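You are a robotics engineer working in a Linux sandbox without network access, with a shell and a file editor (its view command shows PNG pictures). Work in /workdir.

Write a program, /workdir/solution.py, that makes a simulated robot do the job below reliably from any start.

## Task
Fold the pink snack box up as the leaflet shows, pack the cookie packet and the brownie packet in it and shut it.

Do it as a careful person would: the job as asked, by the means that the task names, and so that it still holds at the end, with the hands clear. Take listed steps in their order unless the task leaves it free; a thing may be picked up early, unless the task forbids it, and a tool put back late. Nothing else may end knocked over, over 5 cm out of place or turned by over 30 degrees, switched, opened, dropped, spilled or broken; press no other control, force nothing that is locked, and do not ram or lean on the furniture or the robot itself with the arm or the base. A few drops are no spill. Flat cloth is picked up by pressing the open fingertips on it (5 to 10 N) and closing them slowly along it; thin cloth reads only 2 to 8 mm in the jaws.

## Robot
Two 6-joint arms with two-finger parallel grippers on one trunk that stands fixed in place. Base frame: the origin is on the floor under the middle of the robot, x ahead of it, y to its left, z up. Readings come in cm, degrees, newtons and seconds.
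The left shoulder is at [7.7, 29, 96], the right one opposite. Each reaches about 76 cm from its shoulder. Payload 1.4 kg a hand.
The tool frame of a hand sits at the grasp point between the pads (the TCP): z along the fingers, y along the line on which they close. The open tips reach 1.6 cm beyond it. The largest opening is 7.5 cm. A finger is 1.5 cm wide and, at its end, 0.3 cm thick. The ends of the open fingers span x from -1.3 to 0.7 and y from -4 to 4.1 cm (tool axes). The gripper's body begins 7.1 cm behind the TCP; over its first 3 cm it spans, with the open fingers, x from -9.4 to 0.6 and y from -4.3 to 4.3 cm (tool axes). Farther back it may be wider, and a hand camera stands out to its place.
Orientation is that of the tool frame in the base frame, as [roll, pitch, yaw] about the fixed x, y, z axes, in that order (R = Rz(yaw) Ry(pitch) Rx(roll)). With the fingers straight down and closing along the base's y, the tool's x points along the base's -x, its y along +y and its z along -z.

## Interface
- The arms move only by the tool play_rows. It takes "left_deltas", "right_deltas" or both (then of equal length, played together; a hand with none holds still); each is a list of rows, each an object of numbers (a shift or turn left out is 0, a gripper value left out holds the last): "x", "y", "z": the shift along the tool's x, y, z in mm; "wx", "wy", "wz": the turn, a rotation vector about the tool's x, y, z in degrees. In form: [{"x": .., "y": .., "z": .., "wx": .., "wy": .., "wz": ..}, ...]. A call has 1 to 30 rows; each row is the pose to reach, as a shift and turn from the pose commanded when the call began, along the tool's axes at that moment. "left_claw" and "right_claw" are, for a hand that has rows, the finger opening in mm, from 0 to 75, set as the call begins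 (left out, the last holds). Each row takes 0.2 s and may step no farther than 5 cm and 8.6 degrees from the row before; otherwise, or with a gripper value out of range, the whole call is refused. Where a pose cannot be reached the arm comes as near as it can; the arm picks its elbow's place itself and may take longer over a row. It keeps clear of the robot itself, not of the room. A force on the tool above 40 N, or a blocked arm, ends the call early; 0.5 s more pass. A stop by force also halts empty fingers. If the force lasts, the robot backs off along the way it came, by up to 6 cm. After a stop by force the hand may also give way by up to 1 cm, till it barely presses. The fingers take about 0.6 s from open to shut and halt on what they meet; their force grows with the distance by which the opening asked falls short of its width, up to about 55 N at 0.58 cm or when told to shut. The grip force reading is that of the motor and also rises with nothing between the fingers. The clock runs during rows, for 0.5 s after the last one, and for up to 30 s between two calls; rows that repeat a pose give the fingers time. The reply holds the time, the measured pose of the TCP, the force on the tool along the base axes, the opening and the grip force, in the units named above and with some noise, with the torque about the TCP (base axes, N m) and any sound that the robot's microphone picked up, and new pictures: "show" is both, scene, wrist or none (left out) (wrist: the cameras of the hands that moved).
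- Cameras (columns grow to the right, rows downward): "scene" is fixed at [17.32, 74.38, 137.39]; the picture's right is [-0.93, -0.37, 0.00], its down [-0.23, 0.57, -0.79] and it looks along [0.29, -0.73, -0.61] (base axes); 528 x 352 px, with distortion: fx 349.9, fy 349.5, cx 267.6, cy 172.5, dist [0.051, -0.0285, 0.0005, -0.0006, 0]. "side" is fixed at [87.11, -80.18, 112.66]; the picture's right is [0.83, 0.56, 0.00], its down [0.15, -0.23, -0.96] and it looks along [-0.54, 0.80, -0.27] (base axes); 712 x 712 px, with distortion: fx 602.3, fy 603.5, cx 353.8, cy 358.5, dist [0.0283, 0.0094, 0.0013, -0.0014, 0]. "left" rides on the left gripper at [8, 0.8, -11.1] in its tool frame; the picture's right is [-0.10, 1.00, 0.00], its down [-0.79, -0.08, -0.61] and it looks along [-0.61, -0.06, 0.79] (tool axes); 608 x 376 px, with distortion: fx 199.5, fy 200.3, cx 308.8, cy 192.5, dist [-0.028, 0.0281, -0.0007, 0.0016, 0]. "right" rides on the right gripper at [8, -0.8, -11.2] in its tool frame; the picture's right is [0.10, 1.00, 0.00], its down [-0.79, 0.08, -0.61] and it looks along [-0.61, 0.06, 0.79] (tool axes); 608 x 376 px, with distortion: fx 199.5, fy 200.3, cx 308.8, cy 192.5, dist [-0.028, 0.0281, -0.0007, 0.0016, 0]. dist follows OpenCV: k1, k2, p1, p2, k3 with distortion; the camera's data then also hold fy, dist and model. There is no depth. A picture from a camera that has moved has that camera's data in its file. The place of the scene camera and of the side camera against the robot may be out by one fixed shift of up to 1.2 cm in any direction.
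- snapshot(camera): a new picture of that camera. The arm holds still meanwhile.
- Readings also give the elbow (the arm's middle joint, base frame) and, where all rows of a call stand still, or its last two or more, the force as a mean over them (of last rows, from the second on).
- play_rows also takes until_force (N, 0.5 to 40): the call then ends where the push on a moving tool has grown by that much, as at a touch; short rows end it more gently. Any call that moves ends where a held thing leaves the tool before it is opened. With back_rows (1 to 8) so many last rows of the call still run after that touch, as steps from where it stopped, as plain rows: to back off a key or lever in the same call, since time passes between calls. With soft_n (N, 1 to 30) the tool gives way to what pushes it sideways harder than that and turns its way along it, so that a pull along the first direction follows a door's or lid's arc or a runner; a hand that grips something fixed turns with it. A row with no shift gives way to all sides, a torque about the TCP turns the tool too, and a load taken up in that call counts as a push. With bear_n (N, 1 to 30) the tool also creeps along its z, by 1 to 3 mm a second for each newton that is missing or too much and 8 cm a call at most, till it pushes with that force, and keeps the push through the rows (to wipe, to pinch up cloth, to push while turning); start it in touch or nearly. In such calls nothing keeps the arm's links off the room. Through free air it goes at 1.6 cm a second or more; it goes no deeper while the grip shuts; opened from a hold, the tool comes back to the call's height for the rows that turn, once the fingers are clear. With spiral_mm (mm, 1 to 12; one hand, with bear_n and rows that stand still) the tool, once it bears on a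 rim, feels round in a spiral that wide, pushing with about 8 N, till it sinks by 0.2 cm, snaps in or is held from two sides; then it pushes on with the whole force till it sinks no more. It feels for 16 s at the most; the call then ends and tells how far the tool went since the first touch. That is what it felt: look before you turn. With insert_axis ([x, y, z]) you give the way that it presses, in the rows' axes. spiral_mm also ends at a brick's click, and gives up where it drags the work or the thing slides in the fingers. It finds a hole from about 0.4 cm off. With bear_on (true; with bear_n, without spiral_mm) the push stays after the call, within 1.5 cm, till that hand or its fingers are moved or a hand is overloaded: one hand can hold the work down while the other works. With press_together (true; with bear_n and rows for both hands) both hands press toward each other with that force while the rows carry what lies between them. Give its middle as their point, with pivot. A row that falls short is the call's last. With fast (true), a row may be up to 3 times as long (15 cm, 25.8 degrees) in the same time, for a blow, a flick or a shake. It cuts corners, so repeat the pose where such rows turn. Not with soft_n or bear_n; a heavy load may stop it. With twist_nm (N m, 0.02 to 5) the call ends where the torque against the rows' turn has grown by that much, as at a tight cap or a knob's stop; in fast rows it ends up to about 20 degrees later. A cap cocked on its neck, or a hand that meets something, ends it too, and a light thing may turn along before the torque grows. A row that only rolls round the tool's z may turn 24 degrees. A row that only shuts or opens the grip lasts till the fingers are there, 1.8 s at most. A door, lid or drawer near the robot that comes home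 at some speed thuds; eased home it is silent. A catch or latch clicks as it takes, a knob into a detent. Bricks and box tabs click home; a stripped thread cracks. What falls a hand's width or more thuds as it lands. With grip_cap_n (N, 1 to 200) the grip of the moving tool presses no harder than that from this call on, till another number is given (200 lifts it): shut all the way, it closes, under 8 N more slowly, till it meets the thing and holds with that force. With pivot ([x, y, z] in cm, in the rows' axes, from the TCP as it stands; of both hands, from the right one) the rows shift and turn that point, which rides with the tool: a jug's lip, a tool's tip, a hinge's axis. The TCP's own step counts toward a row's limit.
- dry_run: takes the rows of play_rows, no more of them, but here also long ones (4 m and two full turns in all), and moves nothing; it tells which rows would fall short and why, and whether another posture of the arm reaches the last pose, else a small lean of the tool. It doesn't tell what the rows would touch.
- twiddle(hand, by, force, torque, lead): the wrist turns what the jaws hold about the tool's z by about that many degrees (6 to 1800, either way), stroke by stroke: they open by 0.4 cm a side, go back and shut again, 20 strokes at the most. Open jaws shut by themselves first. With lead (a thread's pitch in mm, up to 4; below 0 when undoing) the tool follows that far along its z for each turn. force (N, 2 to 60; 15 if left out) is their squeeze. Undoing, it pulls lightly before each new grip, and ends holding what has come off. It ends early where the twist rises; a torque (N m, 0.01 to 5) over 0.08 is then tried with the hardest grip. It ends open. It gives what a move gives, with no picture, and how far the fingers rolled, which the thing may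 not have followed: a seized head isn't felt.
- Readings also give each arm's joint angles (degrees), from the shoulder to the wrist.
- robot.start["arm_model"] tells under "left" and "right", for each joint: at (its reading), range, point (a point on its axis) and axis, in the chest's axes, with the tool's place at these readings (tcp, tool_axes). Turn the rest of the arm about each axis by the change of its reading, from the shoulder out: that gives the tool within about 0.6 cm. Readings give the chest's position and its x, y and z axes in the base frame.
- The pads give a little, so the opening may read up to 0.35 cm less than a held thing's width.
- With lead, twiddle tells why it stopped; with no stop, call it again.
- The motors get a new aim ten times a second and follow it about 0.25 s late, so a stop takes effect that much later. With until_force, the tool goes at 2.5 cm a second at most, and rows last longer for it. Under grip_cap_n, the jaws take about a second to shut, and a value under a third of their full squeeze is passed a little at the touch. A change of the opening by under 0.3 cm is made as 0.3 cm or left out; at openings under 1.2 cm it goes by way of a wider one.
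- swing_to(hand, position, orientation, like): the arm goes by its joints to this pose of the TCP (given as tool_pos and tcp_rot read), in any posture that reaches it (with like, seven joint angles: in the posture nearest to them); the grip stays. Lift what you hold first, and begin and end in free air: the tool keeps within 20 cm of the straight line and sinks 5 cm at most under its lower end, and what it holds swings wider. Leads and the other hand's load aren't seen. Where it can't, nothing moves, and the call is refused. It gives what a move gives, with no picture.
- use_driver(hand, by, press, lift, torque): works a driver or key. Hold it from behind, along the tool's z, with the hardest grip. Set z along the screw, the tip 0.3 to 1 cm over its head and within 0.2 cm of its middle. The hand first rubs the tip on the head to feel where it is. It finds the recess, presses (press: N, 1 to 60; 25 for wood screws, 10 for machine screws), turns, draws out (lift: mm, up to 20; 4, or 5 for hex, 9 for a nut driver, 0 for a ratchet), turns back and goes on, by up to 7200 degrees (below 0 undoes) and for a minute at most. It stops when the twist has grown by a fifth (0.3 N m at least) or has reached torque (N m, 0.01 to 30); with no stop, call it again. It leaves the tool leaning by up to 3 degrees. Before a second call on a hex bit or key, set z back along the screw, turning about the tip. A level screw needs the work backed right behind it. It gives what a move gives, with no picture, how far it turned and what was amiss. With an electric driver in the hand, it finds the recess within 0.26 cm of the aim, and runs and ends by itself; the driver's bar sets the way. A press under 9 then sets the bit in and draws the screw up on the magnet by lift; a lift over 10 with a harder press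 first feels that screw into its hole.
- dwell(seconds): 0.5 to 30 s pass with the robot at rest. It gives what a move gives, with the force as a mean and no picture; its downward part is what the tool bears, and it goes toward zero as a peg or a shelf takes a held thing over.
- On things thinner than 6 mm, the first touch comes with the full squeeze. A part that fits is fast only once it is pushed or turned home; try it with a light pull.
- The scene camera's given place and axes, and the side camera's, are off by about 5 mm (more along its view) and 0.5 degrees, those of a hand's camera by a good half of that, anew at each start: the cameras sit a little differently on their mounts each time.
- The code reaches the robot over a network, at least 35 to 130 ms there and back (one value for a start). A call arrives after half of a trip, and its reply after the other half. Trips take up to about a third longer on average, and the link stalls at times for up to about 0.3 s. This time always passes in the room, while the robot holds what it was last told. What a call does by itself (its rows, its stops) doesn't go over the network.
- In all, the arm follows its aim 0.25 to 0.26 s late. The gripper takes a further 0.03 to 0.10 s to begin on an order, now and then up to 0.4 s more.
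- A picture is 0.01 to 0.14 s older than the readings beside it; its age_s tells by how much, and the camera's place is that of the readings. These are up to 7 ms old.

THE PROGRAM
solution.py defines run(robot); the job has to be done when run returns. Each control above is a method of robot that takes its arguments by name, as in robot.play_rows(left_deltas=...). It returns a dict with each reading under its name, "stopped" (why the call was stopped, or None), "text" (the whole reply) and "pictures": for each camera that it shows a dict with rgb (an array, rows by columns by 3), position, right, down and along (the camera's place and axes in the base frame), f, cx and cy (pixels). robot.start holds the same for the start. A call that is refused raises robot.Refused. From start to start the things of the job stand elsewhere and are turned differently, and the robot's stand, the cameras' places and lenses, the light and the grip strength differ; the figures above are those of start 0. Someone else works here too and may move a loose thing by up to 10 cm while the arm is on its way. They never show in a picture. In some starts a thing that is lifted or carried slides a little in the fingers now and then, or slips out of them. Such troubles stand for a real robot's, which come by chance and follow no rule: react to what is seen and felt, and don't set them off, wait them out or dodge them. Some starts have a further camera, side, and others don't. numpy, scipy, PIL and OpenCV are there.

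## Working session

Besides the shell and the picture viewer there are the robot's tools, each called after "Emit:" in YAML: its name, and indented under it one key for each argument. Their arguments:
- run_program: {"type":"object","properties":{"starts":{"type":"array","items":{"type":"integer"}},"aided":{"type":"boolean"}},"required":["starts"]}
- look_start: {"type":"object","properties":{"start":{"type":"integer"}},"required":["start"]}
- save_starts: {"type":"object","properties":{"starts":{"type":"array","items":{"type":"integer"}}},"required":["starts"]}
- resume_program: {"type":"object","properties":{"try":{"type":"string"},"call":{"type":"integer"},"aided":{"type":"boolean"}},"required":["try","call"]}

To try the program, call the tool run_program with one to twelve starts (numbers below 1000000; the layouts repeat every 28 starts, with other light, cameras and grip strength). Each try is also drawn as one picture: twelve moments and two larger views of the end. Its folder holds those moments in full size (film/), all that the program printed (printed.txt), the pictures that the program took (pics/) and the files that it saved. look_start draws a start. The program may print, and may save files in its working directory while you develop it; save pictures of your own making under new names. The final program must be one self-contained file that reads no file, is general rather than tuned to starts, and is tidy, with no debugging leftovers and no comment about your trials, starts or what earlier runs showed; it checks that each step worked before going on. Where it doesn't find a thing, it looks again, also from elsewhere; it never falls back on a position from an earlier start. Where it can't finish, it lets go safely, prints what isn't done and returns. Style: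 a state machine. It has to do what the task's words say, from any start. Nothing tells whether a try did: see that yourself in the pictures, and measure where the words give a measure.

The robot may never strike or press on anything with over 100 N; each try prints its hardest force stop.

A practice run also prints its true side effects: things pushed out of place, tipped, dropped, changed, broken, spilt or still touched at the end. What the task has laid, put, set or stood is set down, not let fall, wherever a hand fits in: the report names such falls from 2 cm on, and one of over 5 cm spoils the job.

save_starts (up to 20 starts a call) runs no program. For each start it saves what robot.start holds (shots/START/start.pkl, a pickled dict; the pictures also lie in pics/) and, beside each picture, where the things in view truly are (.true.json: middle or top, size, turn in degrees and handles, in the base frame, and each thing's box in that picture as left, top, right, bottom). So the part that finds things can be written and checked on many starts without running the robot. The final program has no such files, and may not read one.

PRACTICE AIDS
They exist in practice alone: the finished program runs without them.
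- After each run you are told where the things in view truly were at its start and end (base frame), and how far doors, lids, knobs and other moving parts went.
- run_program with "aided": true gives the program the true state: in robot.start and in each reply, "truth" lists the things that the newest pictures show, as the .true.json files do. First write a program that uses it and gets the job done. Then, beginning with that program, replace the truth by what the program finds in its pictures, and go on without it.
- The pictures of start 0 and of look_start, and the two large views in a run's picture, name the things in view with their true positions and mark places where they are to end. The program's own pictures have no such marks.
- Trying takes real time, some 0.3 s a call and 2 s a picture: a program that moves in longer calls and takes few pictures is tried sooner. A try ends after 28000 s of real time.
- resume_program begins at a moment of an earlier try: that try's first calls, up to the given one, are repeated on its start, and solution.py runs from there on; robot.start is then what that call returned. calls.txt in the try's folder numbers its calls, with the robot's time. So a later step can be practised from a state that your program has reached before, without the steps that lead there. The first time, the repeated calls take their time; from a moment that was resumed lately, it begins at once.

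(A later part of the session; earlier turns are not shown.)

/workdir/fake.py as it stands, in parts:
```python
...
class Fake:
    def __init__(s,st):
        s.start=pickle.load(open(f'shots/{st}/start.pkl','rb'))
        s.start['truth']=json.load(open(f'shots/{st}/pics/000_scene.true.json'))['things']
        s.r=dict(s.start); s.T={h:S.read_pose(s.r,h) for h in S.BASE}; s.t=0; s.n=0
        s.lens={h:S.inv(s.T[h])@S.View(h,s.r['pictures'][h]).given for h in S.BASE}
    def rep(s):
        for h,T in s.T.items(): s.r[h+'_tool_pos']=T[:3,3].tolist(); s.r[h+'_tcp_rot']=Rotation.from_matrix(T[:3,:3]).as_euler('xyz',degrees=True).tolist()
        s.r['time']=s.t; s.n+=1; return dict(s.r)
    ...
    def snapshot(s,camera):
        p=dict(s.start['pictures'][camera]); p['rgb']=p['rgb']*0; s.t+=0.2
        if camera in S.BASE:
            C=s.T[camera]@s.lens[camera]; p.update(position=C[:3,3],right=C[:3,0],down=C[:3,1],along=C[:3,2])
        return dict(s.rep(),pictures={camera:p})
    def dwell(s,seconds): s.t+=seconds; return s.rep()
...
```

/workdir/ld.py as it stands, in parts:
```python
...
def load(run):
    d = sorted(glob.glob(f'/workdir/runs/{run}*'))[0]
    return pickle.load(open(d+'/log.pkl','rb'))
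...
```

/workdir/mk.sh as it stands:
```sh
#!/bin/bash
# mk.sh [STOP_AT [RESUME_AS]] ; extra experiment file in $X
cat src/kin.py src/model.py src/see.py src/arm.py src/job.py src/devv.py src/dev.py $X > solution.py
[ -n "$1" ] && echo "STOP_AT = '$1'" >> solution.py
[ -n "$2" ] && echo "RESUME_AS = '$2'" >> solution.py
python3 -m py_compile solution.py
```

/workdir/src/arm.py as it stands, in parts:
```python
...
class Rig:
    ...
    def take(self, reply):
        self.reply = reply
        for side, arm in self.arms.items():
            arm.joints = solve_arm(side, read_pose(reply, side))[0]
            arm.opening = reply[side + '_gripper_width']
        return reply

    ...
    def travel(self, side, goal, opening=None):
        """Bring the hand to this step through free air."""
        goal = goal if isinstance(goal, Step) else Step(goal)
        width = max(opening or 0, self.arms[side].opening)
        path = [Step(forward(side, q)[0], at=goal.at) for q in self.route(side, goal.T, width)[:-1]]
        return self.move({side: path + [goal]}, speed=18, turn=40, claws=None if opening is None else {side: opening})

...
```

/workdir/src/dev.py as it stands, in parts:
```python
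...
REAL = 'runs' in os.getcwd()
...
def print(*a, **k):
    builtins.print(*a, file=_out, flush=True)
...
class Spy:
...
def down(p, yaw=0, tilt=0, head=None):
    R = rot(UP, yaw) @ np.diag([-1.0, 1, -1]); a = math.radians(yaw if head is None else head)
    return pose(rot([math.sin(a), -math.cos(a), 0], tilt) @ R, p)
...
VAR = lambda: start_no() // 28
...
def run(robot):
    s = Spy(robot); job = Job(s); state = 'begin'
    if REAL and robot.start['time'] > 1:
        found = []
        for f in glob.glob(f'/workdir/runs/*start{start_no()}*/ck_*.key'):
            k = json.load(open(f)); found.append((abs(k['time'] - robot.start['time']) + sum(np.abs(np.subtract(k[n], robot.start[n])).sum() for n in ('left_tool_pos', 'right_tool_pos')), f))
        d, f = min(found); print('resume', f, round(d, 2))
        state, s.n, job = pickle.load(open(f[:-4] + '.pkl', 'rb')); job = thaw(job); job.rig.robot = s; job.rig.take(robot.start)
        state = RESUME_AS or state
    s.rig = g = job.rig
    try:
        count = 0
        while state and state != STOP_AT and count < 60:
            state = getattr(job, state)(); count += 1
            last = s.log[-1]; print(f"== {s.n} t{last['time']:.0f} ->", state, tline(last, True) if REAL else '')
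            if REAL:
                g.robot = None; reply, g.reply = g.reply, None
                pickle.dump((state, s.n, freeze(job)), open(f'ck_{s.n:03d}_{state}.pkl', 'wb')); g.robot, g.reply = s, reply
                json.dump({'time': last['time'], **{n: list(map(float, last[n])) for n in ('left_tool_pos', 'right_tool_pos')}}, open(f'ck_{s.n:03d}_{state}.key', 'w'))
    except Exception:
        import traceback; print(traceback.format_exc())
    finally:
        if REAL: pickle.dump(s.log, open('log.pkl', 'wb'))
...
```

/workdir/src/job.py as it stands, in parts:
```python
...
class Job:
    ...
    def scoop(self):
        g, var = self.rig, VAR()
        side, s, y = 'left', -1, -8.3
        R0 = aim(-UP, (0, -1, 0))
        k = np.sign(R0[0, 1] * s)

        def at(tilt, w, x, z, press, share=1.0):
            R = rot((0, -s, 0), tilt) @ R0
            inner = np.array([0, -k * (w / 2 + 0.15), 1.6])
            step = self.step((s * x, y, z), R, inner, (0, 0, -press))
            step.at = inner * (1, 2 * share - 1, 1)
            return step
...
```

Emit:
run_program:
  starts: [25,53,81,109,137,165]
  aided: true

```text
start 25: the program ran to its end; ended at 30 s after 16 calls; force stops 0; side effects: none; picture: runs/012_start25/film.png
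truly, at the start (base frame, cm): pink snack box middle [45.2, 7.1, 76.1], turned -106.0 degrees; cookie packet middle [60.1, -20.4, 77.6], turned -130.0 degrees; pink snack box inside top [45.6, 7.0, 76.3], turned -106.0 degrees; brownie packet middle [54.5, -27.2, 77.6], turned -130.0 degrees; pink snack box front wall middle [36.8, 9.5, 76.1], turned to 0.0 degrees (shut 90.0, open 0.0); pink snack box right front ear middle [33.8, -1.3, 76.1], turned to -0.0 degrees (shut 90.0, open 0.0); pink snack box left front ear middle [39.9, 20.3, 76.1], turned to -0.0 degrees (shut 90.0, open 0.0); pink snack box right outer wall middle [42.1, -3.9, 76.1], turned to 0.0 degrees (shut 90.0, open 0.0); pink snack box right wall top middle [41.2, -6.8, 76.1], turned to 0.0 degrees (shut 90.0, open 0.0); pink snack box left outer wall middle [48.3, 18.2, 76.1], turned to 0.0 degrees (shut 90.0, open 0.0); pink snack box right inner wall middle [40.4, -9.6, 76.1], turned to 0.0 degrees (shut 90.0, open 0.0); pink snack box left wall top middle [49.2, 21.1, 76.1], turned to 0.0 degrees (shut 90.0, open 0.0); pink snack box back wall middle [53.7, 4.7, 76.1], turned to -0.0 degrees (shut 90.0, open 0.0); pink snack box left inner wall middle [50.0, 23.9, 76.1], turned to 0.0 degrees (shut 90.0, open 0.0); pink snack box right back ear middle [50.5, -6.0, 76.1], turned to 0.0 degrees (shut 90.0, open 0.0); pink snack box left back ear middle [56.6, 15.5, 76.1], turned to 0.0 degrees (shut 90.0, open 0.0)
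truly, at the end (base frame, cm): pink snack box middle [45.2, 7.1, 76.1], turned -106.0 degrees; cookie packet middle [60.1, -20.4, 77.6], turned -130.0 degrees; pink snack box inside top [45.6, 7.0, 76.3], turned -106.0 degrees; brownie packet middle [54.5, -27.2, 77.6], turned -130.0 degrees; pink snack box back wall middle [53.7, 4.7, 76.1], turned to -0.0 degrees (shut 90.0, open 0.0); pink snack box right outer wall middle [42.1, -3.9, 76.1], turned to 0.0 degrees (shut 90.0, open 0.0); pink snack box front wall middle [36.8, 9.5, 76.1], turned to 0.0 degrees (shut 90.0, open 0.0); pink snack box right back ear middle [50.5, -6.0, 76.1], turned to 0.0 degrees (shut 90.0, open 0.0); pink snack box right wall top middle [41.2, -6.8, 76.1], turned to 0.0 degrees (shut 90.0, open 0.0); pink snack box right front ear middle [33.8, -1.3, 76.1], turned to -0.0 degrees (shut 90.0, open 0.0); pink snack box left outer wall middle [48.3, 18.2, 76.1], turned to 0.0 degrees (shut 90.0, open 0.0); pink snack box right inner wall middle [40.4, -9.6, 76.1], turned to 0.0 degrees (shut 90.0, open 0.0); pink snack box left back ear middle [56.6, 15.5, 76.1], turned to 0.0 degrees (shut 90.0, open 0.0); pink snack box left front ear middle [39.9, 20.3, 76.1], turned to -0.0 degrees (shut 90.0, open 0.0); pink snack box lid middle [62.0, 2.4, 76.1], turned to -0.0 degrees (shut 90.0, open 0.0); pink snack box left wall top middle [49.2, 21.1, 76.1], turned to 0.0 degrees (shut 90.0, open 0.0)
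truly, parts that move: pink snack box front wall turns from 90 (shut) to 0 (open) degrees: 0 at the start, 0 to 0 on the way, 0 at the end; pink snack box right front ear turns from 90 (shut) to 0 (open) degrees: -0 at the start, -0 to -0 on the way, -0 at the end; pink snack box left front ear turns from 90 (shut) to 0 (open) degrees: -0 at the start, -0 to -0 on the way, -0 at the end; pink snack box right outer wall turns from 90 (shut) to 0 (open) degrees: 0 at the start, 0 to 0 on the way, 0 at the end; pink snack box right wall top turns from 90 (shut) to 0 (open) degrees: 0 at the start, 0 to 0 on the way, 0 at the end; pink snack box left outer wall turns from 90 (shut) to 0 (open) degrees: 0 at the start, 0 to 0 on the way, 0 at the end; pink snack box right inner wall turns from 90 (shut) to 0 (open) degrees: 0 at the start, 0 to 0 on the way, 0 at the end; pink snack box left wall top turns from 90 (shut) to 0 (open) degrees: 0 at the start, 0 to 0 on the way, 0 at the end

start 53: the program ran to its end; ended at 28 s after 16 calls; force stops 0; side effects: none; picture: runs/012_start53/film.png
truly, at the start (base frame, cm): pink snack box middle [45.2, 7.1, 76.1], turned -106.0 degrees; cookie packet middle [60.1, -20.4, 77.6], turned -130.0 degrees; pink snack box inside top [45.6, 7.0, 76.3], turned -106.0 degrees; brownie packet middle [54.5, -27.2, 77.6], turned -130.0 degrees; pink snack box left front ear middle [39.9, 20.3, 76.1], turned to -0.0 degrees (shut 90.0, open 0.0); pink snack box left inner wall middle [50.0, 23.9, 76.1], turned to 0.0 degrees (shut 90.0, open 0.0); pink snack box left wall top middle [49.2, 21.1, 76.1], turned to 0.0 degrees (shut 90.0, open 0.0); pink snack box left outer wall middle [48.3, 18.2, 76.1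], turned to 0.0 degrees (shut 90.0, open 0.0); pink snack box front wall middle [36.8, 9.5, 76.1], turned to 0.0 degrees (shut 90.0, open 0.0)
truly, at the end (base frame, cm): pink snack box middle [45.2, 7.1, 76.1], turned -106.0 degrees; cookie packet middle [60.1, -20.4, 77.6], turned -130.0 degrees; pink snack box inside top [45.6, 7.0, 76.3], turned -106.0 degrees; brownie packet middle [54.5, -27.2, 77.6], turned -130.0 degrees; pink snack box right outer wall middle [42.1, -3.9, 76.1], turned to 0.0 degrees (shut 90.0, open 0.0); pink snack box back wall middle [53.7, 4.7, 76.1], turned to -0.0 degrees (shut 90.0, open 0.0); pink snack box front wall middle [36.8, 9.5, 76.1], turned to 0.0 degrees (shut 90.0, open 0.0); pink snack box right wall top middle [41.2, -6.8, 76.1], turned to 0.0 degrees (shut 90.0, open 0.0); pink snack box right back ear middle [50.5, -6.0, 76.1], turned to 0.0 degrees (shut 90.0, open 0.0); pink snack box right front ear middle [33.8, -1.3, 76.1], turned to -0.0 degrees (shut 90.0, open 0.0); pink snack box left outer wall middle [48.3, 18.2, 76.1], turned to 0.0 degrees (shut 90.0, open 0.0); pink snack box right inner wall middle [40.4, -9.6, 76.1], turned to 0.0 degrees (shut 90.0, open 0.0); pink snack box left back ear middle [56.6, 15.5, 76.1], turned to 0.0 degrees (shut 90.0, open 0.0); pink snack box left front ear middle [39.9, 20.3, 76.1], turned to -0.0 degrees (shut 90.0, open 0.0); pink snack box left wall top middle [49.2, 21.1, 76.1], turned to 0.0 degrees (shut 90.0, open 0.0); pink snack box lid middle [62.0, 2.4, 76.1], turned to -0.0 degrees (shut 90.0, open 0.0)
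truly, parts that move: pink snack box left front ear turns from 90 (shut) to 0 (open) degrees: -0 at the start, -0 to -0 on the way, -0 at the end; pink snack box left inner wall turns from 90 (shut) to 0 (open) degrees: 0 at the start, 0 to 0 on the way, 0 at the end; pink snack box left wall top turns from 90 (shut) to 0 (open) degrees: 0 at the start, 0 to 0 on the way, 0 at the end; pink snack box left outer wall turns from 90 (shut) to 0 (open) degrees: 0 at the start, 0 to 0 on the way, 0 at the end; pink snack box front wall turns from 90 (shut) to 0 (open) degrees: 0 at the start, 0 to 0 on the way, 0 at the end; pink snack box back wall turns from 90 (shut) to 0 (open) degrees: -0 at the start, -0 to -0 on the way, -0 at the end; pink snack box left back ear turns from 90 (shut) to 0 (open) degrees: 0 at the start, 0 to 0 on the way, 0 at the end; pink snack box right outer wall turns from 90 (shut) to 0 (open) degrees: 0 at the start, 0 to 0 on the way, 0 at the end

start 81: the program ran to its end; ended at 28 s after 16 calls; force stops 0; side effects: none; picture: runs/012_start81/film.png
truly, at the start (base frame, cm): pink snack box middle [45.2, 7.1, 76.1], turned -106.0 degrees; cookie packet middle [60.1, -20.4, 77.6], turned -130.0 degrees; pink snack box inside top [45.6, 7.0, 76.3], turned -106.0 degrees; brownie packet middle [54.5, -27.2, 77.6], turned -130.0 degrees; pink snack box left front ear middle [39.9, 20.3, 76.1], turned to -0.0 degrees (shut 90.0, open 0.0); pink snack box left inner wall middle [50.0, 23.9, 76.1], turned to 0.0 degrees (shut 90.0, open 0.0); pink snack box left wall top middle [49.2, 21.1, 76.1], turned to 0.0 degrees (shut 90.0, open 0.0); pink snack box left outer wall middle [48.3, 18.2, 76.1], turned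 to 0.0 degrees (shut 90.0, open 0.0); pink snack box front wall middle [36.8, 9.5, 76.1], turned to 0.0 degrees (shut 90.0, open 0.0)
truly, at the end (base frame, cm): pink snack box middle [45.2, 7.1, 76.1], turned -106.0 degrees; cookie packet middle [60.1, -20.4, 77.6], turned -130.0 degrees; pink snack box inside top [45.6, 7.0, 76.3], turned -106.0 degrees; brownie packet middle [54.5, -27.2, 77.6], turned -130.0 degrees; pink snack box right outer wall middle [42.1, -3.9, 76.1], turned to 0.0 degrees (shut 90.0, open 0.0); pink snack box back wall middle [53.7, 4.7, 76.1], turned to -0.0 degrees (shut 90.0, open 0.0); pink snack box front wall middle [36.8, 9.5, 76.1], turned to 0.0 degrees (shut 90.0, open 0.0); pink snack box right wall top middle [41.2, -6.8, 76.1], turned to 0.0 degrees (shut 90.0, open 0.0); pink snack box right back ear middle [50.5, -6.0, 76.1], turned to 0.0 degrees (shut 90.0, open 0.0); pink snack box right front ear middle [33.8, -1.3, 76.1], turned to -0.0 degrees (shut 90.0, open 0.0); pink snack box left outer wall middle [48.3, 18.2, 76.1], turned to 0.0 degrees (shut 90.0, open 0.0); pink snack box right inner wall middle [40.4, -9.6, 76.1], turned to 0.0 degrees (shut 90.0, open 0.0); pink snack box left back ear middle [56.6, 15.5, 76.1], turned to 0.0 degrees (shut 90.0, open 0.0); pink snack box left front ear middle [39.9, 20.3, 76.1], turned to -0.0 degrees (shut 90.0, open 0.0); pink snack box left wall top middle [49.2, 21.1, 76.1], turned to 0.0 degrees (shut 90.0, open 0.0); pink snack box lid middle [62.0, 2.4, 76.1], turned to -0.0 degrees (shut 90.0, open 0.0)
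truly, parts that move: pink snack box left front ear turns from 90 (shut) to 0 (open) degrees: -0 at the start, -0 to -0 on the way, -0 at the end; pink snack box left inner wall turns from 90 (shut) to 0 (open) degrees: 0 at the start, 0 to 0 on the way, 0 at the end; pink snack box left wall top turns from 90 (shut) to 0 (open) degrees: 0 at the start, 0 to 0 on the way, 0 at the end; pink snack box left outer wall turns from 90 (shut) to 0 (open) degrees: 0 at the start, 0 to 0 on the way, 0 at the end; pink snack box front wall turns from 90 (shut) to 0 (open) degrees: 0 at the start, 0 to 0 on the way, 0 at the end; pink snack box back wall turns from 90 (shut) to 0 (open) degrees: -0 at the start, -0 to -0 on the way, -0 at the end; pink snack box left back ear turns from 90 (shut) to 0 (open) degrees: 0 at the start, 0 to 0 on the way, 0 at the end; pink snack box right outer wall turns from 90 (shut) to 0 (open) degrees: 0 at the start, 0 to 0 on the way, 0 at the end

start 109: the program ran to its end; ended at 28 s after 16 calls; force stops 0; side effects: none; picture: runs/012_start109/film.png
truly, at the start (base frame, cm): pink snack box middle [45.2, 7.1, 76.1], turned -106.0 degrees; cookie packet middle [60.1, -20.4, 77.6], turned -130.0 degrees; pink snack box inside top [45.6, 7.0, 76.3], turned -106.0 degrees; brownie packet middle [54.5, -27.2, 77.6], turned -130.0 degrees; pink snack box left front ear middle [39.9, 20.3, 76.1], turned to -0.0 degrees (shut 90.0, open 0.0); pink snack box left inner wall middle [50.0, 23.9, 76.1], turned to 0.0 degrees (shut 90.0, open 0.0); pink snack box left wall top middle [49.2, 21.1, 76.1], turned to 0.0 degrees (shut 90.0, open 0.0); pink snack box left outer wall middle [48.3, 18.2, 76.1], turned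 to 0.0 degrees (shut 90.0, open 0.0); pink snack box front wall middle [36.8, 9.5, 76.1], turned to 0.0 degrees (shut 90.0, open 0.0)
truly, at the end (base frame, cm): pink snack box middle [45.2, 7.1, 76.1], turned -106.0 degrees; cookie packet middle [60.1, -20.4, 77.6], turned -130.0 degrees; pink snack box inside top [45.6, 7.0, 76.3], turned -106.0 degrees; brownie packet middle [54.5, -27.2, 77.6], turned -130.0 degrees; pink snack box right outer wall middle [42.1, -3.9, 76.1], turned to 0.0 degrees (shut 90.0, open 0.0); pink snack box back wall middle [53.7, 4.7, 76.1], turned to -0.0 degrees (shut 90.0, open 0.0); pink snack box front wall middle [36.8, 9.5, 76.1], turned to 0.0 degrees (shut 90.0, open 0.0); pink snack box right wall top middle [41.2, -6.8, 76.1], turned to 0.0 degrees (shut 90.0, open 0.0); pink snack box right back ear middle [50.5, -6.0, 76.1], turned to 0.0 degrees (shut 90.0, open 0.0); pink snack box right front ear middle [33.8, -1.3, 76.1], turned to -0.0 degrees (shut 90.0, open 0.0); pink snack box left outer wall middle [48.3, 18.2, 76.1], turned to 0.0 degrees (shut 90.0, open 0.0); pink snack box right inner wall middle [40.4, -9.6, 76.1], turned to 0.0 degrees (shut 90.0, open 0.0); pink snack box left back ear middle [56.6, 15.5, 76.1], turned to 0.0 degrees (shut 90.0, open 0.0); pink snack box left front ear middle [39.9, 20.3, 76.1], turned to -0.0 degrees (shut 90.0, open 0.0); pink snack box left wall top middle [49.2, 21.1, 76.1], turned to 0.0 degrees (shut 90.0, open 0.0); pink snack box lid middle [62.0, 2.4, 76.1], turned to -0.0 degrees (shut 90.0, open 0.0)
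truly, parts that move: pink snack box left front ear turns from 90 (shut) to 0 (open) degrees: -0 at the start, -0 to -0 on the way, -0 at the end; pink snack box left inner wall turns from 90 (shut) to 0 (open) degrees: 0 at the start, 0 to 0 on the way, 0 at the end; pink snack box left wall top turns from 90 (shut) to 0 (open) degrees: 0 at the start, 0 to 0 on the way, 0 at the end; pink snack box left outer wall turns from 90 (shut) to 0 (open) degrees: 0 at the start, 0 to 0 on the way, 0 at the end; pink snack box front wall turns from 90 (shut) to 0 (open) degrees: 0 at the start, 0 to 0 on the way, 0 at the end; pink snack box back wall turns from 90 (shut) to 0 (open) degrees: -0 at the start, -0 to -0 on the way, -0 at the end; pink snack box left back ear turns from 90 (shut) to 0 (open) degrees: 0 at the start, 0 to 0 on the way, 0 at the end; pink snack box right outer wall turns from 90 (shut) to 0 (open) degrees: 0 at the start, 0 to 0 on the way, 0 at the end

start 137: the program ran to its end; ended at 31 s after 16 calls; force stops 0; side effects: none; picture: runs/012_start137/film.png
truly, at the start (base frame, cm): pink snack box middle [45.2, 7.1, 76.1], turned -106.0 degrees; cookie packet middle [60.1, -20.4, 77.6], turned -130.0 degrees; pink snack box inside top [45.6, 7.0, 76.3], turned -106.0 degrees; brownie packet middle [54.5, -27.2, 77.6], turned -130.0 degrees; pink snack box front wall middle [36.8, 9.5, 76.1], turned to 0.0 degrees (shut 90.0, open 0.0); pink snack box left front ear middle [39.9, 20.3, 76.1], turned to -0.0 degrees (shut 90.0, open 0.0); pink snack box right front ear middle [33.8, -1.3, 76.1], turned to -0.0 degrees (shut 90.0, open 0.0); pink snack box left outer wall middle [48.3, 18.2, 76.1], turned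 to 0.0 degrees (shut 90.0, open 0.0); pink snack box right outer wall middle [42.1, -3.9, 76.1], turned to 0.0 degrees (shut 90.0, open 0.0); pink snack box left wall top middle [49.2, 21.1, 76.1], turned to 0.0 degrees (shut 90.0, open 0.0); pink snack box right wall top middle [41.2, -6.8, 76.1], turned to 0.0 degrees (shut 90.0, open 0.0); pink snack box left inner wall middle [50.0, 23.9, 76.1], turned to 0.0 degrees (shut 90.0, open 0.0); pink snack box right inner wall middle [40.4, -9.6, 76.1], turned to 0.0 degrees (shut 90.0, open 0.0); pink snack box back wall middle [53.7, 4.7, 76.1], turned to -0.0 degrees (shut 90.0, open 0.0); pink snack box left back ear middle [56.6, 15.5, 76.1], turned to 0.0 degrees (shut 90.0, open 0.0); pink snack box right back ear middle [50.5, -6.0, 76.1], turned to 0.0 degrees (shut 90.0, open 0.0)
truly, at the end (base frame, cm): pink snack box middle [45.2, 7.1, 76.1], turned -106.0 degrees; cookie packet middle [60.1, -20.4, 77.6], turned -130.0 degrees; pink snack box inside top [45.6, 7.0, 76.3], turned -106.0 degrees; brownie packet middle [54.5, -27.2, 77.6], turned -130.0 degrees; pink snack box back wall middle [53.7, 4.7, 76.1], turned to -0.0 degrees (shut 90.0, open 0.0); pink snack box right outer wall middle [42.1, -3.9, 76.1], turned to 0.0 degrees (shut 90.0, open 0.0); pink snack box front wall middle [36.8, 9.5, 76.1], turned to 0.0 degrees (shut 90.0, open 0.0); pink snack box right back ear middle [50.5, -6.0, 76.1], turned to 0.0 degrees (shut 90.0, open 0.0); pink snack box right wall top middle [41.2, -6.8, 76.1], turned to 0.0 degrees (shut 90.0, open 0.0); pink snack box right front ear middle [33.8, -1.3, 76.1], turned to -0.0 degrees (shut 90.0, open 0.0); pink snack box left outer wall middle [48.3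, 18.2, 76.1], turned to 0.0 degrees (shut 90.0, open 0.0); pink snack box right inner wall middle [40.4, -9.6, 76.1], turned to 0.0 degrees (shut 90.0, open 0.0); pink snack box left back ear middle [56.6, 15.5, 76.1], turned to 0.0 degrees (shut 90.0, open 0.0); pink snack box lid middle [62.0, 2.4, 76.1], turned to -0.0 degrees (shut 90.0, open 0.0); pink snack box left front ear middle [39.9, 20.3, 76.1], turned to -0.0 degrees (shut 90.0, open 0.0); pink snack box left wall top middle [49.2, 21.1, 76.1], turned to 0.0 degrees (shut 90.0, open 0.0)
truly, parts that move: pink snack box front wall turns from 90 (shut) to 0 (open) degrees: 0 at the start, 0 to 0 on the way, 0 at the end; pink snack box left front ear turns from 90 (shut) to 0 (open) degrees: -0 at the start, -0 to -0 on the way, -0 at the end; pink snack box right front ear turns from 90 (shut) to 0 (open) degrees: -0 at the start, -0 to -0 on the way, -0 at the end; pink snack box left outer wall turns from 90 (shut) to 0 (open) degrees: 0 at the start, 0 to 0 on the way, 0 at the end; pink snack box right outer wall turns from 90 (shut) to 0 (open) degrees: 0 at the start, 0 to 0 on the way, 0 at the end; pink snack box left wall top turns from 90 (shut) to 0 (open) degrees: 0 at the start, 0 to 0 on the way, 0 at the end; pink snack box right wall top turns from 90 (shut) to 0 (open) degrees: 0 at the start, 0 to 0 on the way, 0 at the end; pink snack box left inner wall turns from 90 (shut) to 0 (open) degrees: 0 at the start, 0 to 0 on the way, 0 at the end

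start 165: the program ran to its end; ended at 28 s after 16 calls; force stops 0; side effects: none; picture: runs/012_start165/film.png
truly, at the start (base frame, cm): pink snack box middle [45.2, 7.1, 76.1], turned -106.0 degrees; cookie packet middle [60.1, -20.4, 77.6], turned -130.0 degrees; pink snack box inside top [45.6, 7.0, 76.3], turned -106.0 degrees; brownie packet middle [54.5, -27.2, 77.6], turned -130.0 degrees; pink snack box left front ear middle [39.9, 20.3, 76.1], turned to -0.0 degrees (shut 90.0, open 0.0); pink snack box left inner wall middle [50.0, 23.9, 76.1], turned to 0.0 degrees (shut 90.0, open 0.0); pink snack box left wall top middle [49.2, 21.1, 76.1], turned to 0.0 degrees (shut 90.0, open 0.0); pink snack box left outer wall middle [48.3, 18.2, 76.1], turned to 0.0 degrees (shut 90.0, open 0.0); pink snack box front wall middle [36.8, 9.5, 76.1], turned to 0.0 degrees (shut 90.0, open 0.0)
truly, at the end (base frame, cm): pink snack box middle [45.2, 7.1, 76.1], turned -106.0 degrees; cookie packet middle [60.1, -20.4, 77.6], turned -130.0 degrees; pink snack box inside top [45.6, 7.0, 76.3], turned -106.0 degrees; brownie packet middle [54.5, -27.2, 77.6], turned -130.0 degrees; pink snack box back wall middle [53.7, 4.7, 76.1], turned to -0.0 degrees (shut 90.0, open 0.0); pink snack box right outer wall middle [42.1, -3.9, 76.1], turned to 0.0 degrees (shut 90.0, open 0.0); pink snack box front wall middle [36.8, 9.5, 76.1], turned to 0.0 degrees (shut 90.0, open 0.0); pink snack box right back ear middle [50.5, -6.0, 76.1], turned to 0.0 degrees (shut 90.0, open 0.0); pink snack box right wall top middle [41.2, -6.8, 76.1], turned to 0.0 degrees (shut 90.0, open 0.0); pink snack box right front ear middle [33.8, -1.3, 76.1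], turned to -0.0 degrees (shut 90.0, open 0.0); pink snack box left outer wall middle [48.3, 18.2, 76.1], turned to 0.0 degrees (shut 90.0, open 0.0); pink snack box right inner wall middle [40.4, -9.6, 76.1], turned to 0.0 degrees (shut 90.0, open 0.0); pink snack box left back ear middle [56.6, 15.5, 76.1], turned to 0.0 degrees (shut 90.0, open 0.0); pink snack box lid middle [62.0, 2.4, 76.1], turned to -0.0 degrees (shut 90.0, open 0.0); pink snack box left front ear middle [39.9, 20.3, 76.1], turned to -0.0 degrees (shut 90.0, open 0.0); pink snack box left wall top middle [49.2, 21.1, 76.1], turned to 0.0 degrees (shut 90.0, open 0.0)
truly, parts that move: pink snack box left front ear turns from 90 (shut) to 0 (open) degrees: -0 at the start, -0 to -0 on the way, -0 at the end; pink snack box left inner wall turns from 90 (shut) to 0 (open) degrees: 0 at the start, 0 to 0 on the way, 0 at the end; pink snack box left wall top turns from 90 (shut) to 0 (open) degrees: 0 at the start, 0 to 0 on the way, 0 at the end; pink snack box left outer wall turns from 90 (shut) to 0 (open) degrees: 0 at the start, 0 to 0 on the way, 0 at the end; pink snack box front wall turns from 90 (shut) to 0 (open) degrees: 0 at the start, 0 to 0 on the way, 0 at the end; pink snack box back wall turns from 90 (shut) to 0 (open) degrees: -0 at the start, -0 to -0 on the way, -0 at the end; pink snack box left back ear turns from 90 (shut) to 0 (open) degrees: 0 at the start, 0 to 0 on the way, 0 at the end; pink snack box right outer wall turns from 90 (shut) to 0 (open) degrees: 0 at the start, 0 to 0 on the way, 0 at the end
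```

```bash
cd /workdir && cat runs/012_start25/out.txt
```

```text
Traceback (most recent call last):
  File "solution.py", line 1020, in run
    last = s.log[-1]; print(f"== {s.n} t{last['time']:.0f} ->", state, tline(last, True) if REAL else '')
                                         ~~~~^^^^^^^^
KeyError: 'time'
```

```bash
cd /workdir && python3 - <<'E'
import pickle
L=pickle.load(open('runs/012_start25/log.pkl','rb')); print([k for k in L[-1]], [k for k in L[-1]['pictures']['left']])
s=open('src/dev.py').read()
s=s.replace("s = Spy(robot); job = Job(s); state = 'begin'\n    if REAL and robot.start['time'] > 1:","s = Spy(robot); state = 'begin'\n    if robot.start['time'] <= 1: job = Job(s)\n    else:")
s=s.replace("            last = s.log[-1]; print(","            if 'time' not in s.log[-1]: g.take(s.dwell(seconds=0.5))\n            last = s.log[-1]; print(")
open('src/dev.py','w').write(s)
s=open('fake.py').read()
s=s.replace("return dict(s.rep(),pictures={camera:p})","s.n+=1; return dict(pictures={camera:p},text='',stopped=None,truth=s.start['truth'])")
open('fake.py','w').write(s)
E
./mk.sh && python3 fake.py 25
```

```text
['stopped', 'text', 'taken', 'truth', 'pictures', 'call', 'n', 'wall', 'cmd', 'x', 'P', 'balls'] ['position', 'right', 'down', 'along', 'f', 'cx', 'cy', 'fy', 'dist', 'model', 'age_s', 'rgb']
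== 17 t26 -> scoop 
== 34 t45 -> None 
time 45 calls 34
```

```bash
cd /workdir && python3 - <<'E'
s=open('src/job.py').read()
s=s.replace('''        g, var = self.rig, VAR()
        side, s, y = 'left', -1, -8.3
''','''        self.rig.travel('right', down((30, -32, 95), 10, 10))
        for i, (s, y) in enumerate(((-1, 8.3), (1, -8.3), (-1, -8.3))):
            self.scoop1(3 * VAR() + i, s, y)

    def scoop1(self, var, s, y):
        g, side = self.rig, 'left'
        print('--- variant', var)
''')
open('src/job.py','w').write(s)
E
./mk.sh && python3 fake.py 0; python3 fake.py 28
```

```text
== 17 t26 -> scoop 
--- variant 0
call 29 left slack 0.5 [-14.  71.  51.  88. 132. -41.]
call 31 left slack 0.5 [-14.  71.  51.  88. 132. -41.]
call 32 left slack 0.5 [-14.  71.  51.  88. 132. -41.]
call 33 left slack 0.5 [-14.  67.  49.  88. 132. -41.]
--- variant 1
call 35 left slack 0.5 [-17.  63.  56.  88. 127. -44.]
--- variant 2
== 69 t88 -> None 
time 88 calls 69
== 17 t26 -> scoop 
--- variant 3
call 29 left slack 0.5 [-14.  71.  51.  88. 132. -41.]
call 31 left slack 0.5 [-14.  71.  51.  88. 132. -41.]
call 32 left slack 0.5 [-14.  71.  51.  88. 132. -41.]
call 33 left slack 0.5 [-14.  67.  49.  88. 132. -41.]
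--- variant 4
call 35 left slack 0.5 [-17.  63.  56.  88. 127. -44.]
--- variant 5
== 69 t87 -> None 
time 87 calls 69
```

Emit:
run_program:
  starts: [0,28]
  aided: true

```text
start 0: the program ran to its end; ended at 116 s after 77 calls; force stops 0; side effects: snack box front is still touched; snack box is still touched; picture: runs/013_start0/film.png
truly, at the start (base frame, cm): pink snack box middle [38.4, 19.1, 76.1], turned -75.0 degrees; cookie packet middle [48.2, -19.8, 77.6], turned 12.0 degrees; pink snack box inside top [38.8, 19.2, 76.3], turned -75.0 degrees; brownie packet middle [56.8, -17.9, 77.6], turned 12.0 degrees; pink snack box front wall middle [30.0, 16.8, 76.1], turned to 0.0 degrees (shut 90.0, open 0.0); pink snack box right front ear middle [33.0, 6.0, 76.1], turned to -0.0 degrees (shut 90.0, open 0.0); pink snack box right outer wall middle [41.5, 8.1, 76.1], turned to 0.0 degrees (shut 90.0, open 0.0); pink snack box left front ear middle [27.1, 27.7, 76.1], turned to -0.0 degrees (shut 90.0, open 0.0); pink snack box right wall top middle [42.3, 5.2, 76.1], turned to 0.0 degrees (shut 90.0, open 0.0); pink snack box left outer wall middle [35.4, 30.2, 76.1], turned to 0.0 degrees (shut 90.0, open 0.0); pink snack box right inner wall middle [43.0, 2.3, 76.1], turned to 0.0 degrees (shut 90.0, open 0.0); pink snack box back wall middle [46.9, 21.5, 76.1], turned to -0.0 degrees (shut 90.0, open 0.0); pink snack box left wall top middle [34.6, 33.1, 76.1], turned to 0.0 degrees (shut 90.0, open 0.0); pink snack box right back ear middle [49.8, 10.6, 76.1], turned to 0.0 degrees (shut 90.0, open 0.0); pink snack box left inner wall middle [33.8, 35.9, 76.1], turned to 0.0 degrees (shut 90.0, open 0.0); pink snack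 box left back ear middle [43.8, 32.2, 76.1], turned to 0.0 degrees (shut 90.0, open 0.0)
truly, at the end (base frame, cm): pink snack box middle [39.4, 16.9, 79.5], turned -73.0 degrees; cookie packet middle [48.2, -19.8, 77.6], turned 12.0 degrees; pink snack box inside top [39.7, 17.0, 79.7], turned -73.0 degrees; brownie packet middle [56.8, -17.9, 77.6], turned 12.0 degrees; pink snack box left front ear middle [28.1, 25.1, 77.3], turned to 4.1 degrees (shut 90.0, open 0.0); pink snack box left outer wall middle [36.0, 27.8, 79.5], turned to 0.1 degrees (shut 90.0, open 0.0); pink snack box left wall top middle [35.1, 30.7, 79.6], turned to 0.0 degrees (shut 90.0, open 0.0); pink snack box front wall middle [31.4, 14.4, 77.0], turned to -3.8 degrees (shut 90.0, open 0.0); pink snack box left inner wall middle [34.2, 33.5, 79.6], turned to 0.0 degrees (shut 90.0, open 0.0); pink snack box left back ear middle [44.1, 30.0, 81.9], turned to 3.0 degrees (shut 90.0, open 0.0); pink snack box back wall middle [47.6, 19.4, 81.7], turned to -0.7 degrees (shut 90.0, open 0.0); pink snack box right front ear middle [34.8, 3.7, 77.0], turned to 0.7 degrees (shut 90.0, open 0.0); pink snack box right outer wall middle [42.8, 5.9, 79.4], turned to -0.6 degrees (shut 90.0, open 0.0); pink snack box left lid wing middle [52.9, 31.1, 83.9], turned to 0.2 degrees (shut 90.0, open 0.0); pink snack box right wall top middle [43.7, 3.0, 79.3], turned to -0.0 degrees (shut 90.0, open 0.0); pink snack box right back ear middle [50.8, 8.7, 81.6], turned to 0.1 degrees (shut 90.0, open 0.0)
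truly, parts that move: pink snack box front wall turns from 90 (shut) to 0 (open) degrees: 0 at the start, -3.8 to 0 on the way, -3.8 at the end; pink snack box right front ear turns from 90 (shut) to 0 (open) degrees: -0 at the start, -0 to 0.7 on the way, 0.7 at the end; pink snack box right outer wall turns from 90 (shut) to 0 (open) degrees: 0 at the start, -0.6 to 0.2 on the way, -0.6 at the end; pink snack box left front ear turns from 90 (shut) to 0 (open) degrees: -0 at the start, -0 to 10.2 on the way, 4.1 at the end; pink snack box right wall top turns from 90 (shut) to 0 (open) degrees: 0 at the start, 0 to 0 on the way, -0 at the end; pink snack box left outer wall turns from 90 (shut) to 0 (open) degrees: 0 at the start, 0 to 0.2 on the way, 0.1 at the end; pink snack box right inner wall turns from 90 (shut) to 0 (open) degrees: 0 at the start, 0 to 0 on the way, -0 at the end; pink snack box back wall turns from 90 (shut) to 0 (open) degrees: -0 at the start, -0.7 to 0.1 on the way, -0.7 at the end

start 28: the program ran to its end; ended at 118 s after 77 calls; force stops 0; side effects: none; picture: runs/013_start28/film.png
truly, at the start (base frame, cm): pink snack box middle [38.4, 19.1, 76.1], turned -75.0 degrees; cookie packet middle [48.1, -19.8, 77.6], turned 12.0 degrees; pink snack box inside top [38.8, 19.2, 76.3], turned -75.0 degrees; brownie packet middle [56.7, -17.9, 77.6], turned 12.0 degrees; pink snack box front wall middle [30.0, 16.8, 76.1], turned to 0.0 degrees (shut 90.0, open 0.0); pink snack box right front ear middle [33.0, 6.0, 76.1], turned to -0.0 degrees (shut 90.0, open 0.0); pink snack box left front ear middle [27.1, 27.6, 76.1], turned to -0.0 degrees (shut 90.0, open 0.0); pink snack box right outer wall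 middle [41.5, 8.0, 76.1], turned to 0.0 degrees (shut 90.0, open 0.0); pink snack box left outer wall middle [35.4, 30.2, 76.1], turned to 0.0 degrees (shut 90.0, open 0.0); pink snack box right wall top middle [42.3, 5.2, 76.1], turned to 0.0 degrees (shut 90.0, open 0.0); pink snack box left wall top middle [34.6, 33.1, 76.1], turned to 0.0 degrees (shut 90.0, open 0.0); pink snack box back wall middle [46.9, 21.5, 76.1], turned to -0.0 degrees (shut 90.0, open 0.0); pink snack box right inner wall middle [43.0, 2.3, 76.1], turned to 0.0 degrees (shut 90.0, open 0.0); pink snack box left inner wall middle [33.8, 35.9, 76.1], turned to 0.0 degrees (shut 90.0, open 0.0); pink snack box right back ear middle [49.8, 10.6, 76.1], turned to 0.0 degrees (shut 90.0, open 0.0); pink snack box left back ear middle [43.8, 32.2, 76.1], turned to 0.0 degrees (shut 90.0, open 0.0)
truly, at the end (base frame, cm): pink snack box middle [38.8, 19.9, 76.2], turned -77.0 degrees; cookie packet middle [48.1, -19.8, 77.6], turned 12.0 degrees; pink snack box inside top [39.2, 20.0, 76.3], turned -77.0 degrees; brownie packet middle [56.7, -17.9, 77.6], turned 12.0 degrees; pink snack box left front ear middle [27.8, 28.9, 76.2], turned to 0.6 degrees (shut 90.0, open 0.0); pink snack box front wall middle [30.2, 17.9, 76.1], turned to 0.0 degrees (shut 90.0, open 0.0); pink snack box left outer wall middle [36.2, 31.1, 76.2], turned to 0.0 degrees (shut 90.0, open 0.0); pink snack box left wall top middle [35.5, 34.0, 76.2], turned to 0.0 degrees (shut 90.0, open 0.0); pink snack box left inner wall middle [34.9, 36.9, 76.2], turned to -0.0 degrees (shut 90.0, open 0.0); pink snack box right front ear middle [32.9, 7.0, 76.2], turned to 0.6 degrees (shut 90.0, open 0.0); pink snack box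 left back ear middle [44.7, 32.8, 76.2], turned to 2.0 degrees (shut 90.0, open 0.0); pink snack box back wall middle [47.4, 21.9, 76.2], turned to -0.0 degrees (shut 90.0, open 0.0); pink snack box right outer wall middle [41.4, 8.7, 76.2], turned to 0.0 degrees (shut 90.0, open 0.0); pink snack box right wall top middle [42.0, 5.8, 76.2], turned to -0.0 degrees (shut 90.0, open 0.0); pink snack box right back ear middle [49.8, 10.9, 76.2], turned to 0.1 degrees (shut 90.0, open 0.0); pink snack box right inner wall middle [42.7, 2.9, 76.2], turned to -0.0 degrees (shut 90.0, open 0.0)
truly, parts that move: pink snack box front wall turns from 90 (shut) to 0 (open) degrees: 0 at the start, 0 to 0 on the way, 0 at the end; pink snack box right front ear turns from 90 (shut) to 0 (open) degrees: -0 at the start, -0 to 1 on the way, 0.6 at the end; pink snack box left front ear turns from 90 (shut) to 0 (open) degrees: -0 at the start, -0 to 9.9 on the way, 0.6 at the end; pink snack box right outer wall turns from 90 (shut) to 0 (open) degrees: 0 at the start, 0 to 0.3 on the way, 0 at the end; pink snack box left outer wall turns from 90 (shut) to 0 (open) degrees: 0 at the start, 0 to 0.1 on the way, 0 at the end; pink snack box right wall top turns from 90 (shut) to 0 (open) degrees: 0 at the start, 0 to 0 on the way, -0 at the end; pink snack box left wall top turns from 90 (shut) to 0 (open) degrees: 0 at the start, 0 to 0 on the way, 0 at the end; pink snack box back wall turns from 90 (shut) to 0 (open) degrees: -0 at the start, -0.1 to 0.1 on the way, -0 at the end
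```

```bash
cd /workdir && for d in $(ls -d runs/* | tail -2); do echo $d; cat $d/out.txt; done
```

```text
runs/013_start0
== 17 t31 -> scoop box=38.4,19.1,-75
--- variant 0
20 look  l 0.95 n115 d 0.6,-0.1,0.3 
25 touch l -10.7,8.2,0.1 F 0,0,-4 w 7.48 
26 press l -9.6,8.2,0.1 F 0,-0,-12 w 7.48 
27 tilt -2 grip 7.4 l -9.4,8.2,0.1 F 0,-0,-11 w 6.91 box=38.4,19.3,-75
28 tilt 6 grip 8.0 l -7.4,8.2,0.2 F -0,0,-12 w 6.66 ebL=8 box=38.4,19.2,-75
29 tilt 16 grip 1.9 l -7.6,8.3,0.2 F -0,0,-12 w 6.28 ebL=19
30 tilt 28 grip 0.1 l -7.7,8.3,0.3 F -0,0,-13 w 5.82 ebL=3 box=38.5,18.9,-75
31 tilt 40 grip 0.1 l -7.7,8.3,0.4 F -1,-0,-13 w 5.8 
32 tilt 50 grip 0.0 l -7.6,8.3,0.5 F -1,-0,-13 w 5.8 
33 look  l 0.99 n67 d 0.5,-0.3,-0.5 
36 off l -6.7,11.5,2.9 F -0,1,-2 w 7.5 box=38.8,18.8,-76
37 look  l 0.99 n81 d 0.5,-0.2,-0.4 
--- variant 1
39 look  l 0.92 n124 d 0.6,-0.4,0.1 
45 touch l 10.8,-8.2,0.2 F 0,-0,-5 w 7.48 
46 press l 9.6,-8.2,0.2 F -0,-0,-11 w 7.48 
48 cap grip 4.3 l 8.4,-8.1,0.3 F -0,-0,-12 w 6.95 
49 tilt 6 grip 0.2 l 6.7,-8.2,0.2 F -0,-0,-11 w 5.61 box=38.8,18.9,-76
50 tilt 16 grip 0.0 l 6.3,-8.2,-0.1 F -0,-1,-9 w 2.48 box=38.8,18.7,-75
51 tilt 28 grip 0.1 l 6.6,-8.2,-0.4 F -2,-1,-6 w 0.0 box=38.8,18.6,-75
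52 tilt 40 grip 0.0 l 7.3,-8.2,0.0 F -5,-0,-6 w 0.0 box=38.8,18.9,-76
53 tilt 50 grip 0.0 l 7.1,-8.2,-0.0 F -4,-0,-8 w 0.0 box=38.8,19.0,-76
54 look  l 0.98 n50 d 0.5,-0.1,-0.2 
57 off l 7.7,-8.1,5.0 F 0,0,-1 w 7.5 box=38.9,19.4,-77
58 look  l 0.95 n80 d 0.5,-0.4,0.3 
--- variant 2
60 look  l 0.95 n138 d 0.4,-0.3,0.1 
63 touch l -10.8,-8.4,0.1 F 0,-0,-9 w 7.5 
64 press l -9.7,-8.3,0.1 F 0,-0,-12 w 7.5 
66 cap grip 8.4 l -8.5,-8.4,0.2 F 0,-0,-12 w 6.83 
67 tilt 6 grip 6.4 l -7.2,-8.3,0.3 F 0,-0,-12 w 6.78 efL=10
68 tilt 16 grip 0.0 l -6.8,-8.2,0.0 F -0,0,-10 w 4.98 efL=4 box=39.0,19.3,-77
69 tilt 28 grip 0.0 l -6.6,-8.1,-0.4 F 1,0,-8 w 1.97 box=38.9,19.5,-77
70 tilt 40 grip 41.8 l -7.2,-8.1,-0.4 F 2,-0,-9 w 0.0 box=38.9,19.6,-77
71 tilt 50 grip 42.0 l -7.9,-8.1,0.2 F 4,-1,-10 w 0.0 
72 look  l 0.96 n59 d 0.5,-0.5,-0.4 
75 off l -7.3,-8.5,4.7 F 0,-0,-1 w 7.5 F=-4 B=-1 efR=1 oR=-1 box=39.6,17.0,-72,t9,z78.5
76 look  l 0.39 n82 d 0.4,1.2,-2.5 efL=7/4
== 77 t116 -> None F=-4 B=-1 efR=1 oR=-1 efL=4 ebL=3 box=39.4,16.9,-73,t15,z79.5
runs/013_start28
== 17 t31 -> scoop box=38.4,19.1,-75
--- variant 3
20 look  l 0.94 n117 d 0.7,-0.2,0.2 
26 touch l -10.9,8.2,0.1 F 0,0,-4 w 7.49 
27 press l -9.7,8.2,0.2 F 0,-0,-9 w 7.49 
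28 tilt -2 grip 4.7 l -9.4,8.2,0.2 F 0,-0,-9 w 6.88 box=38.4,19.3,-75
29 tilt 6 grip 6.7 l -7.5,8.2,0.3 F -0,0,-9 w 6.61 ebL=9 box=38.4,19.2,-75
30 tilt 16 grip 0.0 l -7.7,8.2,0.4 F -0,0,-9 w 6.19 ebL=2 box=38.5,19.1,-75
31 tilt 28 grip 0.0 l -7.7,8.2,0.4 F -1,0,-10 w 5.86 box=38.5,19.2,-75
32 tilt 40 grip 0.0 l -7.6,8.2,0.5 F -1,0,-10 w 5.83 
33 tilt 50 grip 0.2 l -7.6,8.2,0.6 F -1,-0,-10 w 5.82 
34 look  l 0.99 n65 d 0.5,-0.4,-0.2 
37 off l -6.2,12.1,3.0 F -0,0,-3 w 7.5 box=38.7,19.1,-75
38 look  l 1.00 n81 d 0.7,-0.2,-0.5 
--- variant 4
40 look  l 0.91 n118 d 0.7,-0.4,-0.4 
45 touch l 10.8,-8.3,0.2 F 1,-0,-5 w 7.5 
46 press l 9.5,-8.2,0.2 F -0,0,-14 w 7.49 
48 cap grip 5.9 l 8.4,-8.2,0.3 F -0,-0,-14 w 6.48 efR=1 box=38.7,19.2,-75
49 tilt 6 grip 0.2 l 6.8,-8.1,0.2 F -0,-0,-13 w 4.81 efR=0 box=38.7,19.3,-76
50 tilt 16 grip 0.1 l 6.7,-8.1,-0.1 F -1,-0,-11 w 2.54 box=38.7,19.2,-75
51 tilt 28 grip 0.0 l 6.8,-8.1,-0.4 F -3,-0,-7 w 0.0 box=38.7,19.1,-75
52 tilt 40 grip 0.1 l 7.3,-8.2,0.1 F -5,0,-9 w 0.0 efR=1 box=38.8,19.4,-76
53 tilt 50 grip 0.1 l 7.2,-8.1,0.1 F -6,0,-9 w 0.0 box=38.8,19.5,-76
54 look  l 0.98 n52 d 0.6,-0.3,-0.5 
57 off l 7.9,-7.6,5.2 F -1,-1,-1 w 7.46 box=38.9,19.9,-77
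58 look  l 0.94 n83 d 0.6,-0.5,-0.1 
--- variant 5
60 look  l 0.91 n144 d 0.5,-0.3,-0.2 
63 touch l -10.9,-8.4,0.2 F 0,-0,-11 w 7.44 
64 press l -9.8,-8.3,0.3 F 0,0,-9 w 7.44 
66 cap grip 4.9 l -8.4,-8.3,0.3 F -0,0,-9 w 6.92 
67 tilt 6 grip 2.6 l -7.0,-8.3,0.4 F -0,0,-9 w 6.89 efL=10
68 tilt 16 grip 0.1 l -6.7,-8.2,0.1 F -0,0,-7 w 4.86 efL=0 box=38.9,20.0,-77
69 tilt 28 grip 0.1 l -6.8,-8.1,-0.3 F 1,0,-5 w 1.94 box=38.8,20.2,-78
70 tilt 40 grip 41.9 l -7.4,-8.0,-0.2 F 3,-0,-5 w 0.0 
71 tilt 50 grip 41.9 l -7.3,-8.0,0.4 F 2,-1,-8 w 0.0 
72 look  l 0.99 n58 d 0.6,-0.5,0.4 
75 off l -6.9,-8.1,4.6 F -0,-0,-1 w 7.5 efL=1 box=38.8,19.9,-77
76 look  l 0.89 n98 d 0.5,-0.4,-0.6 
== 77 t118 -> None efR=1 efL=1 ebL=2 box=38.8,19.9,-77
```

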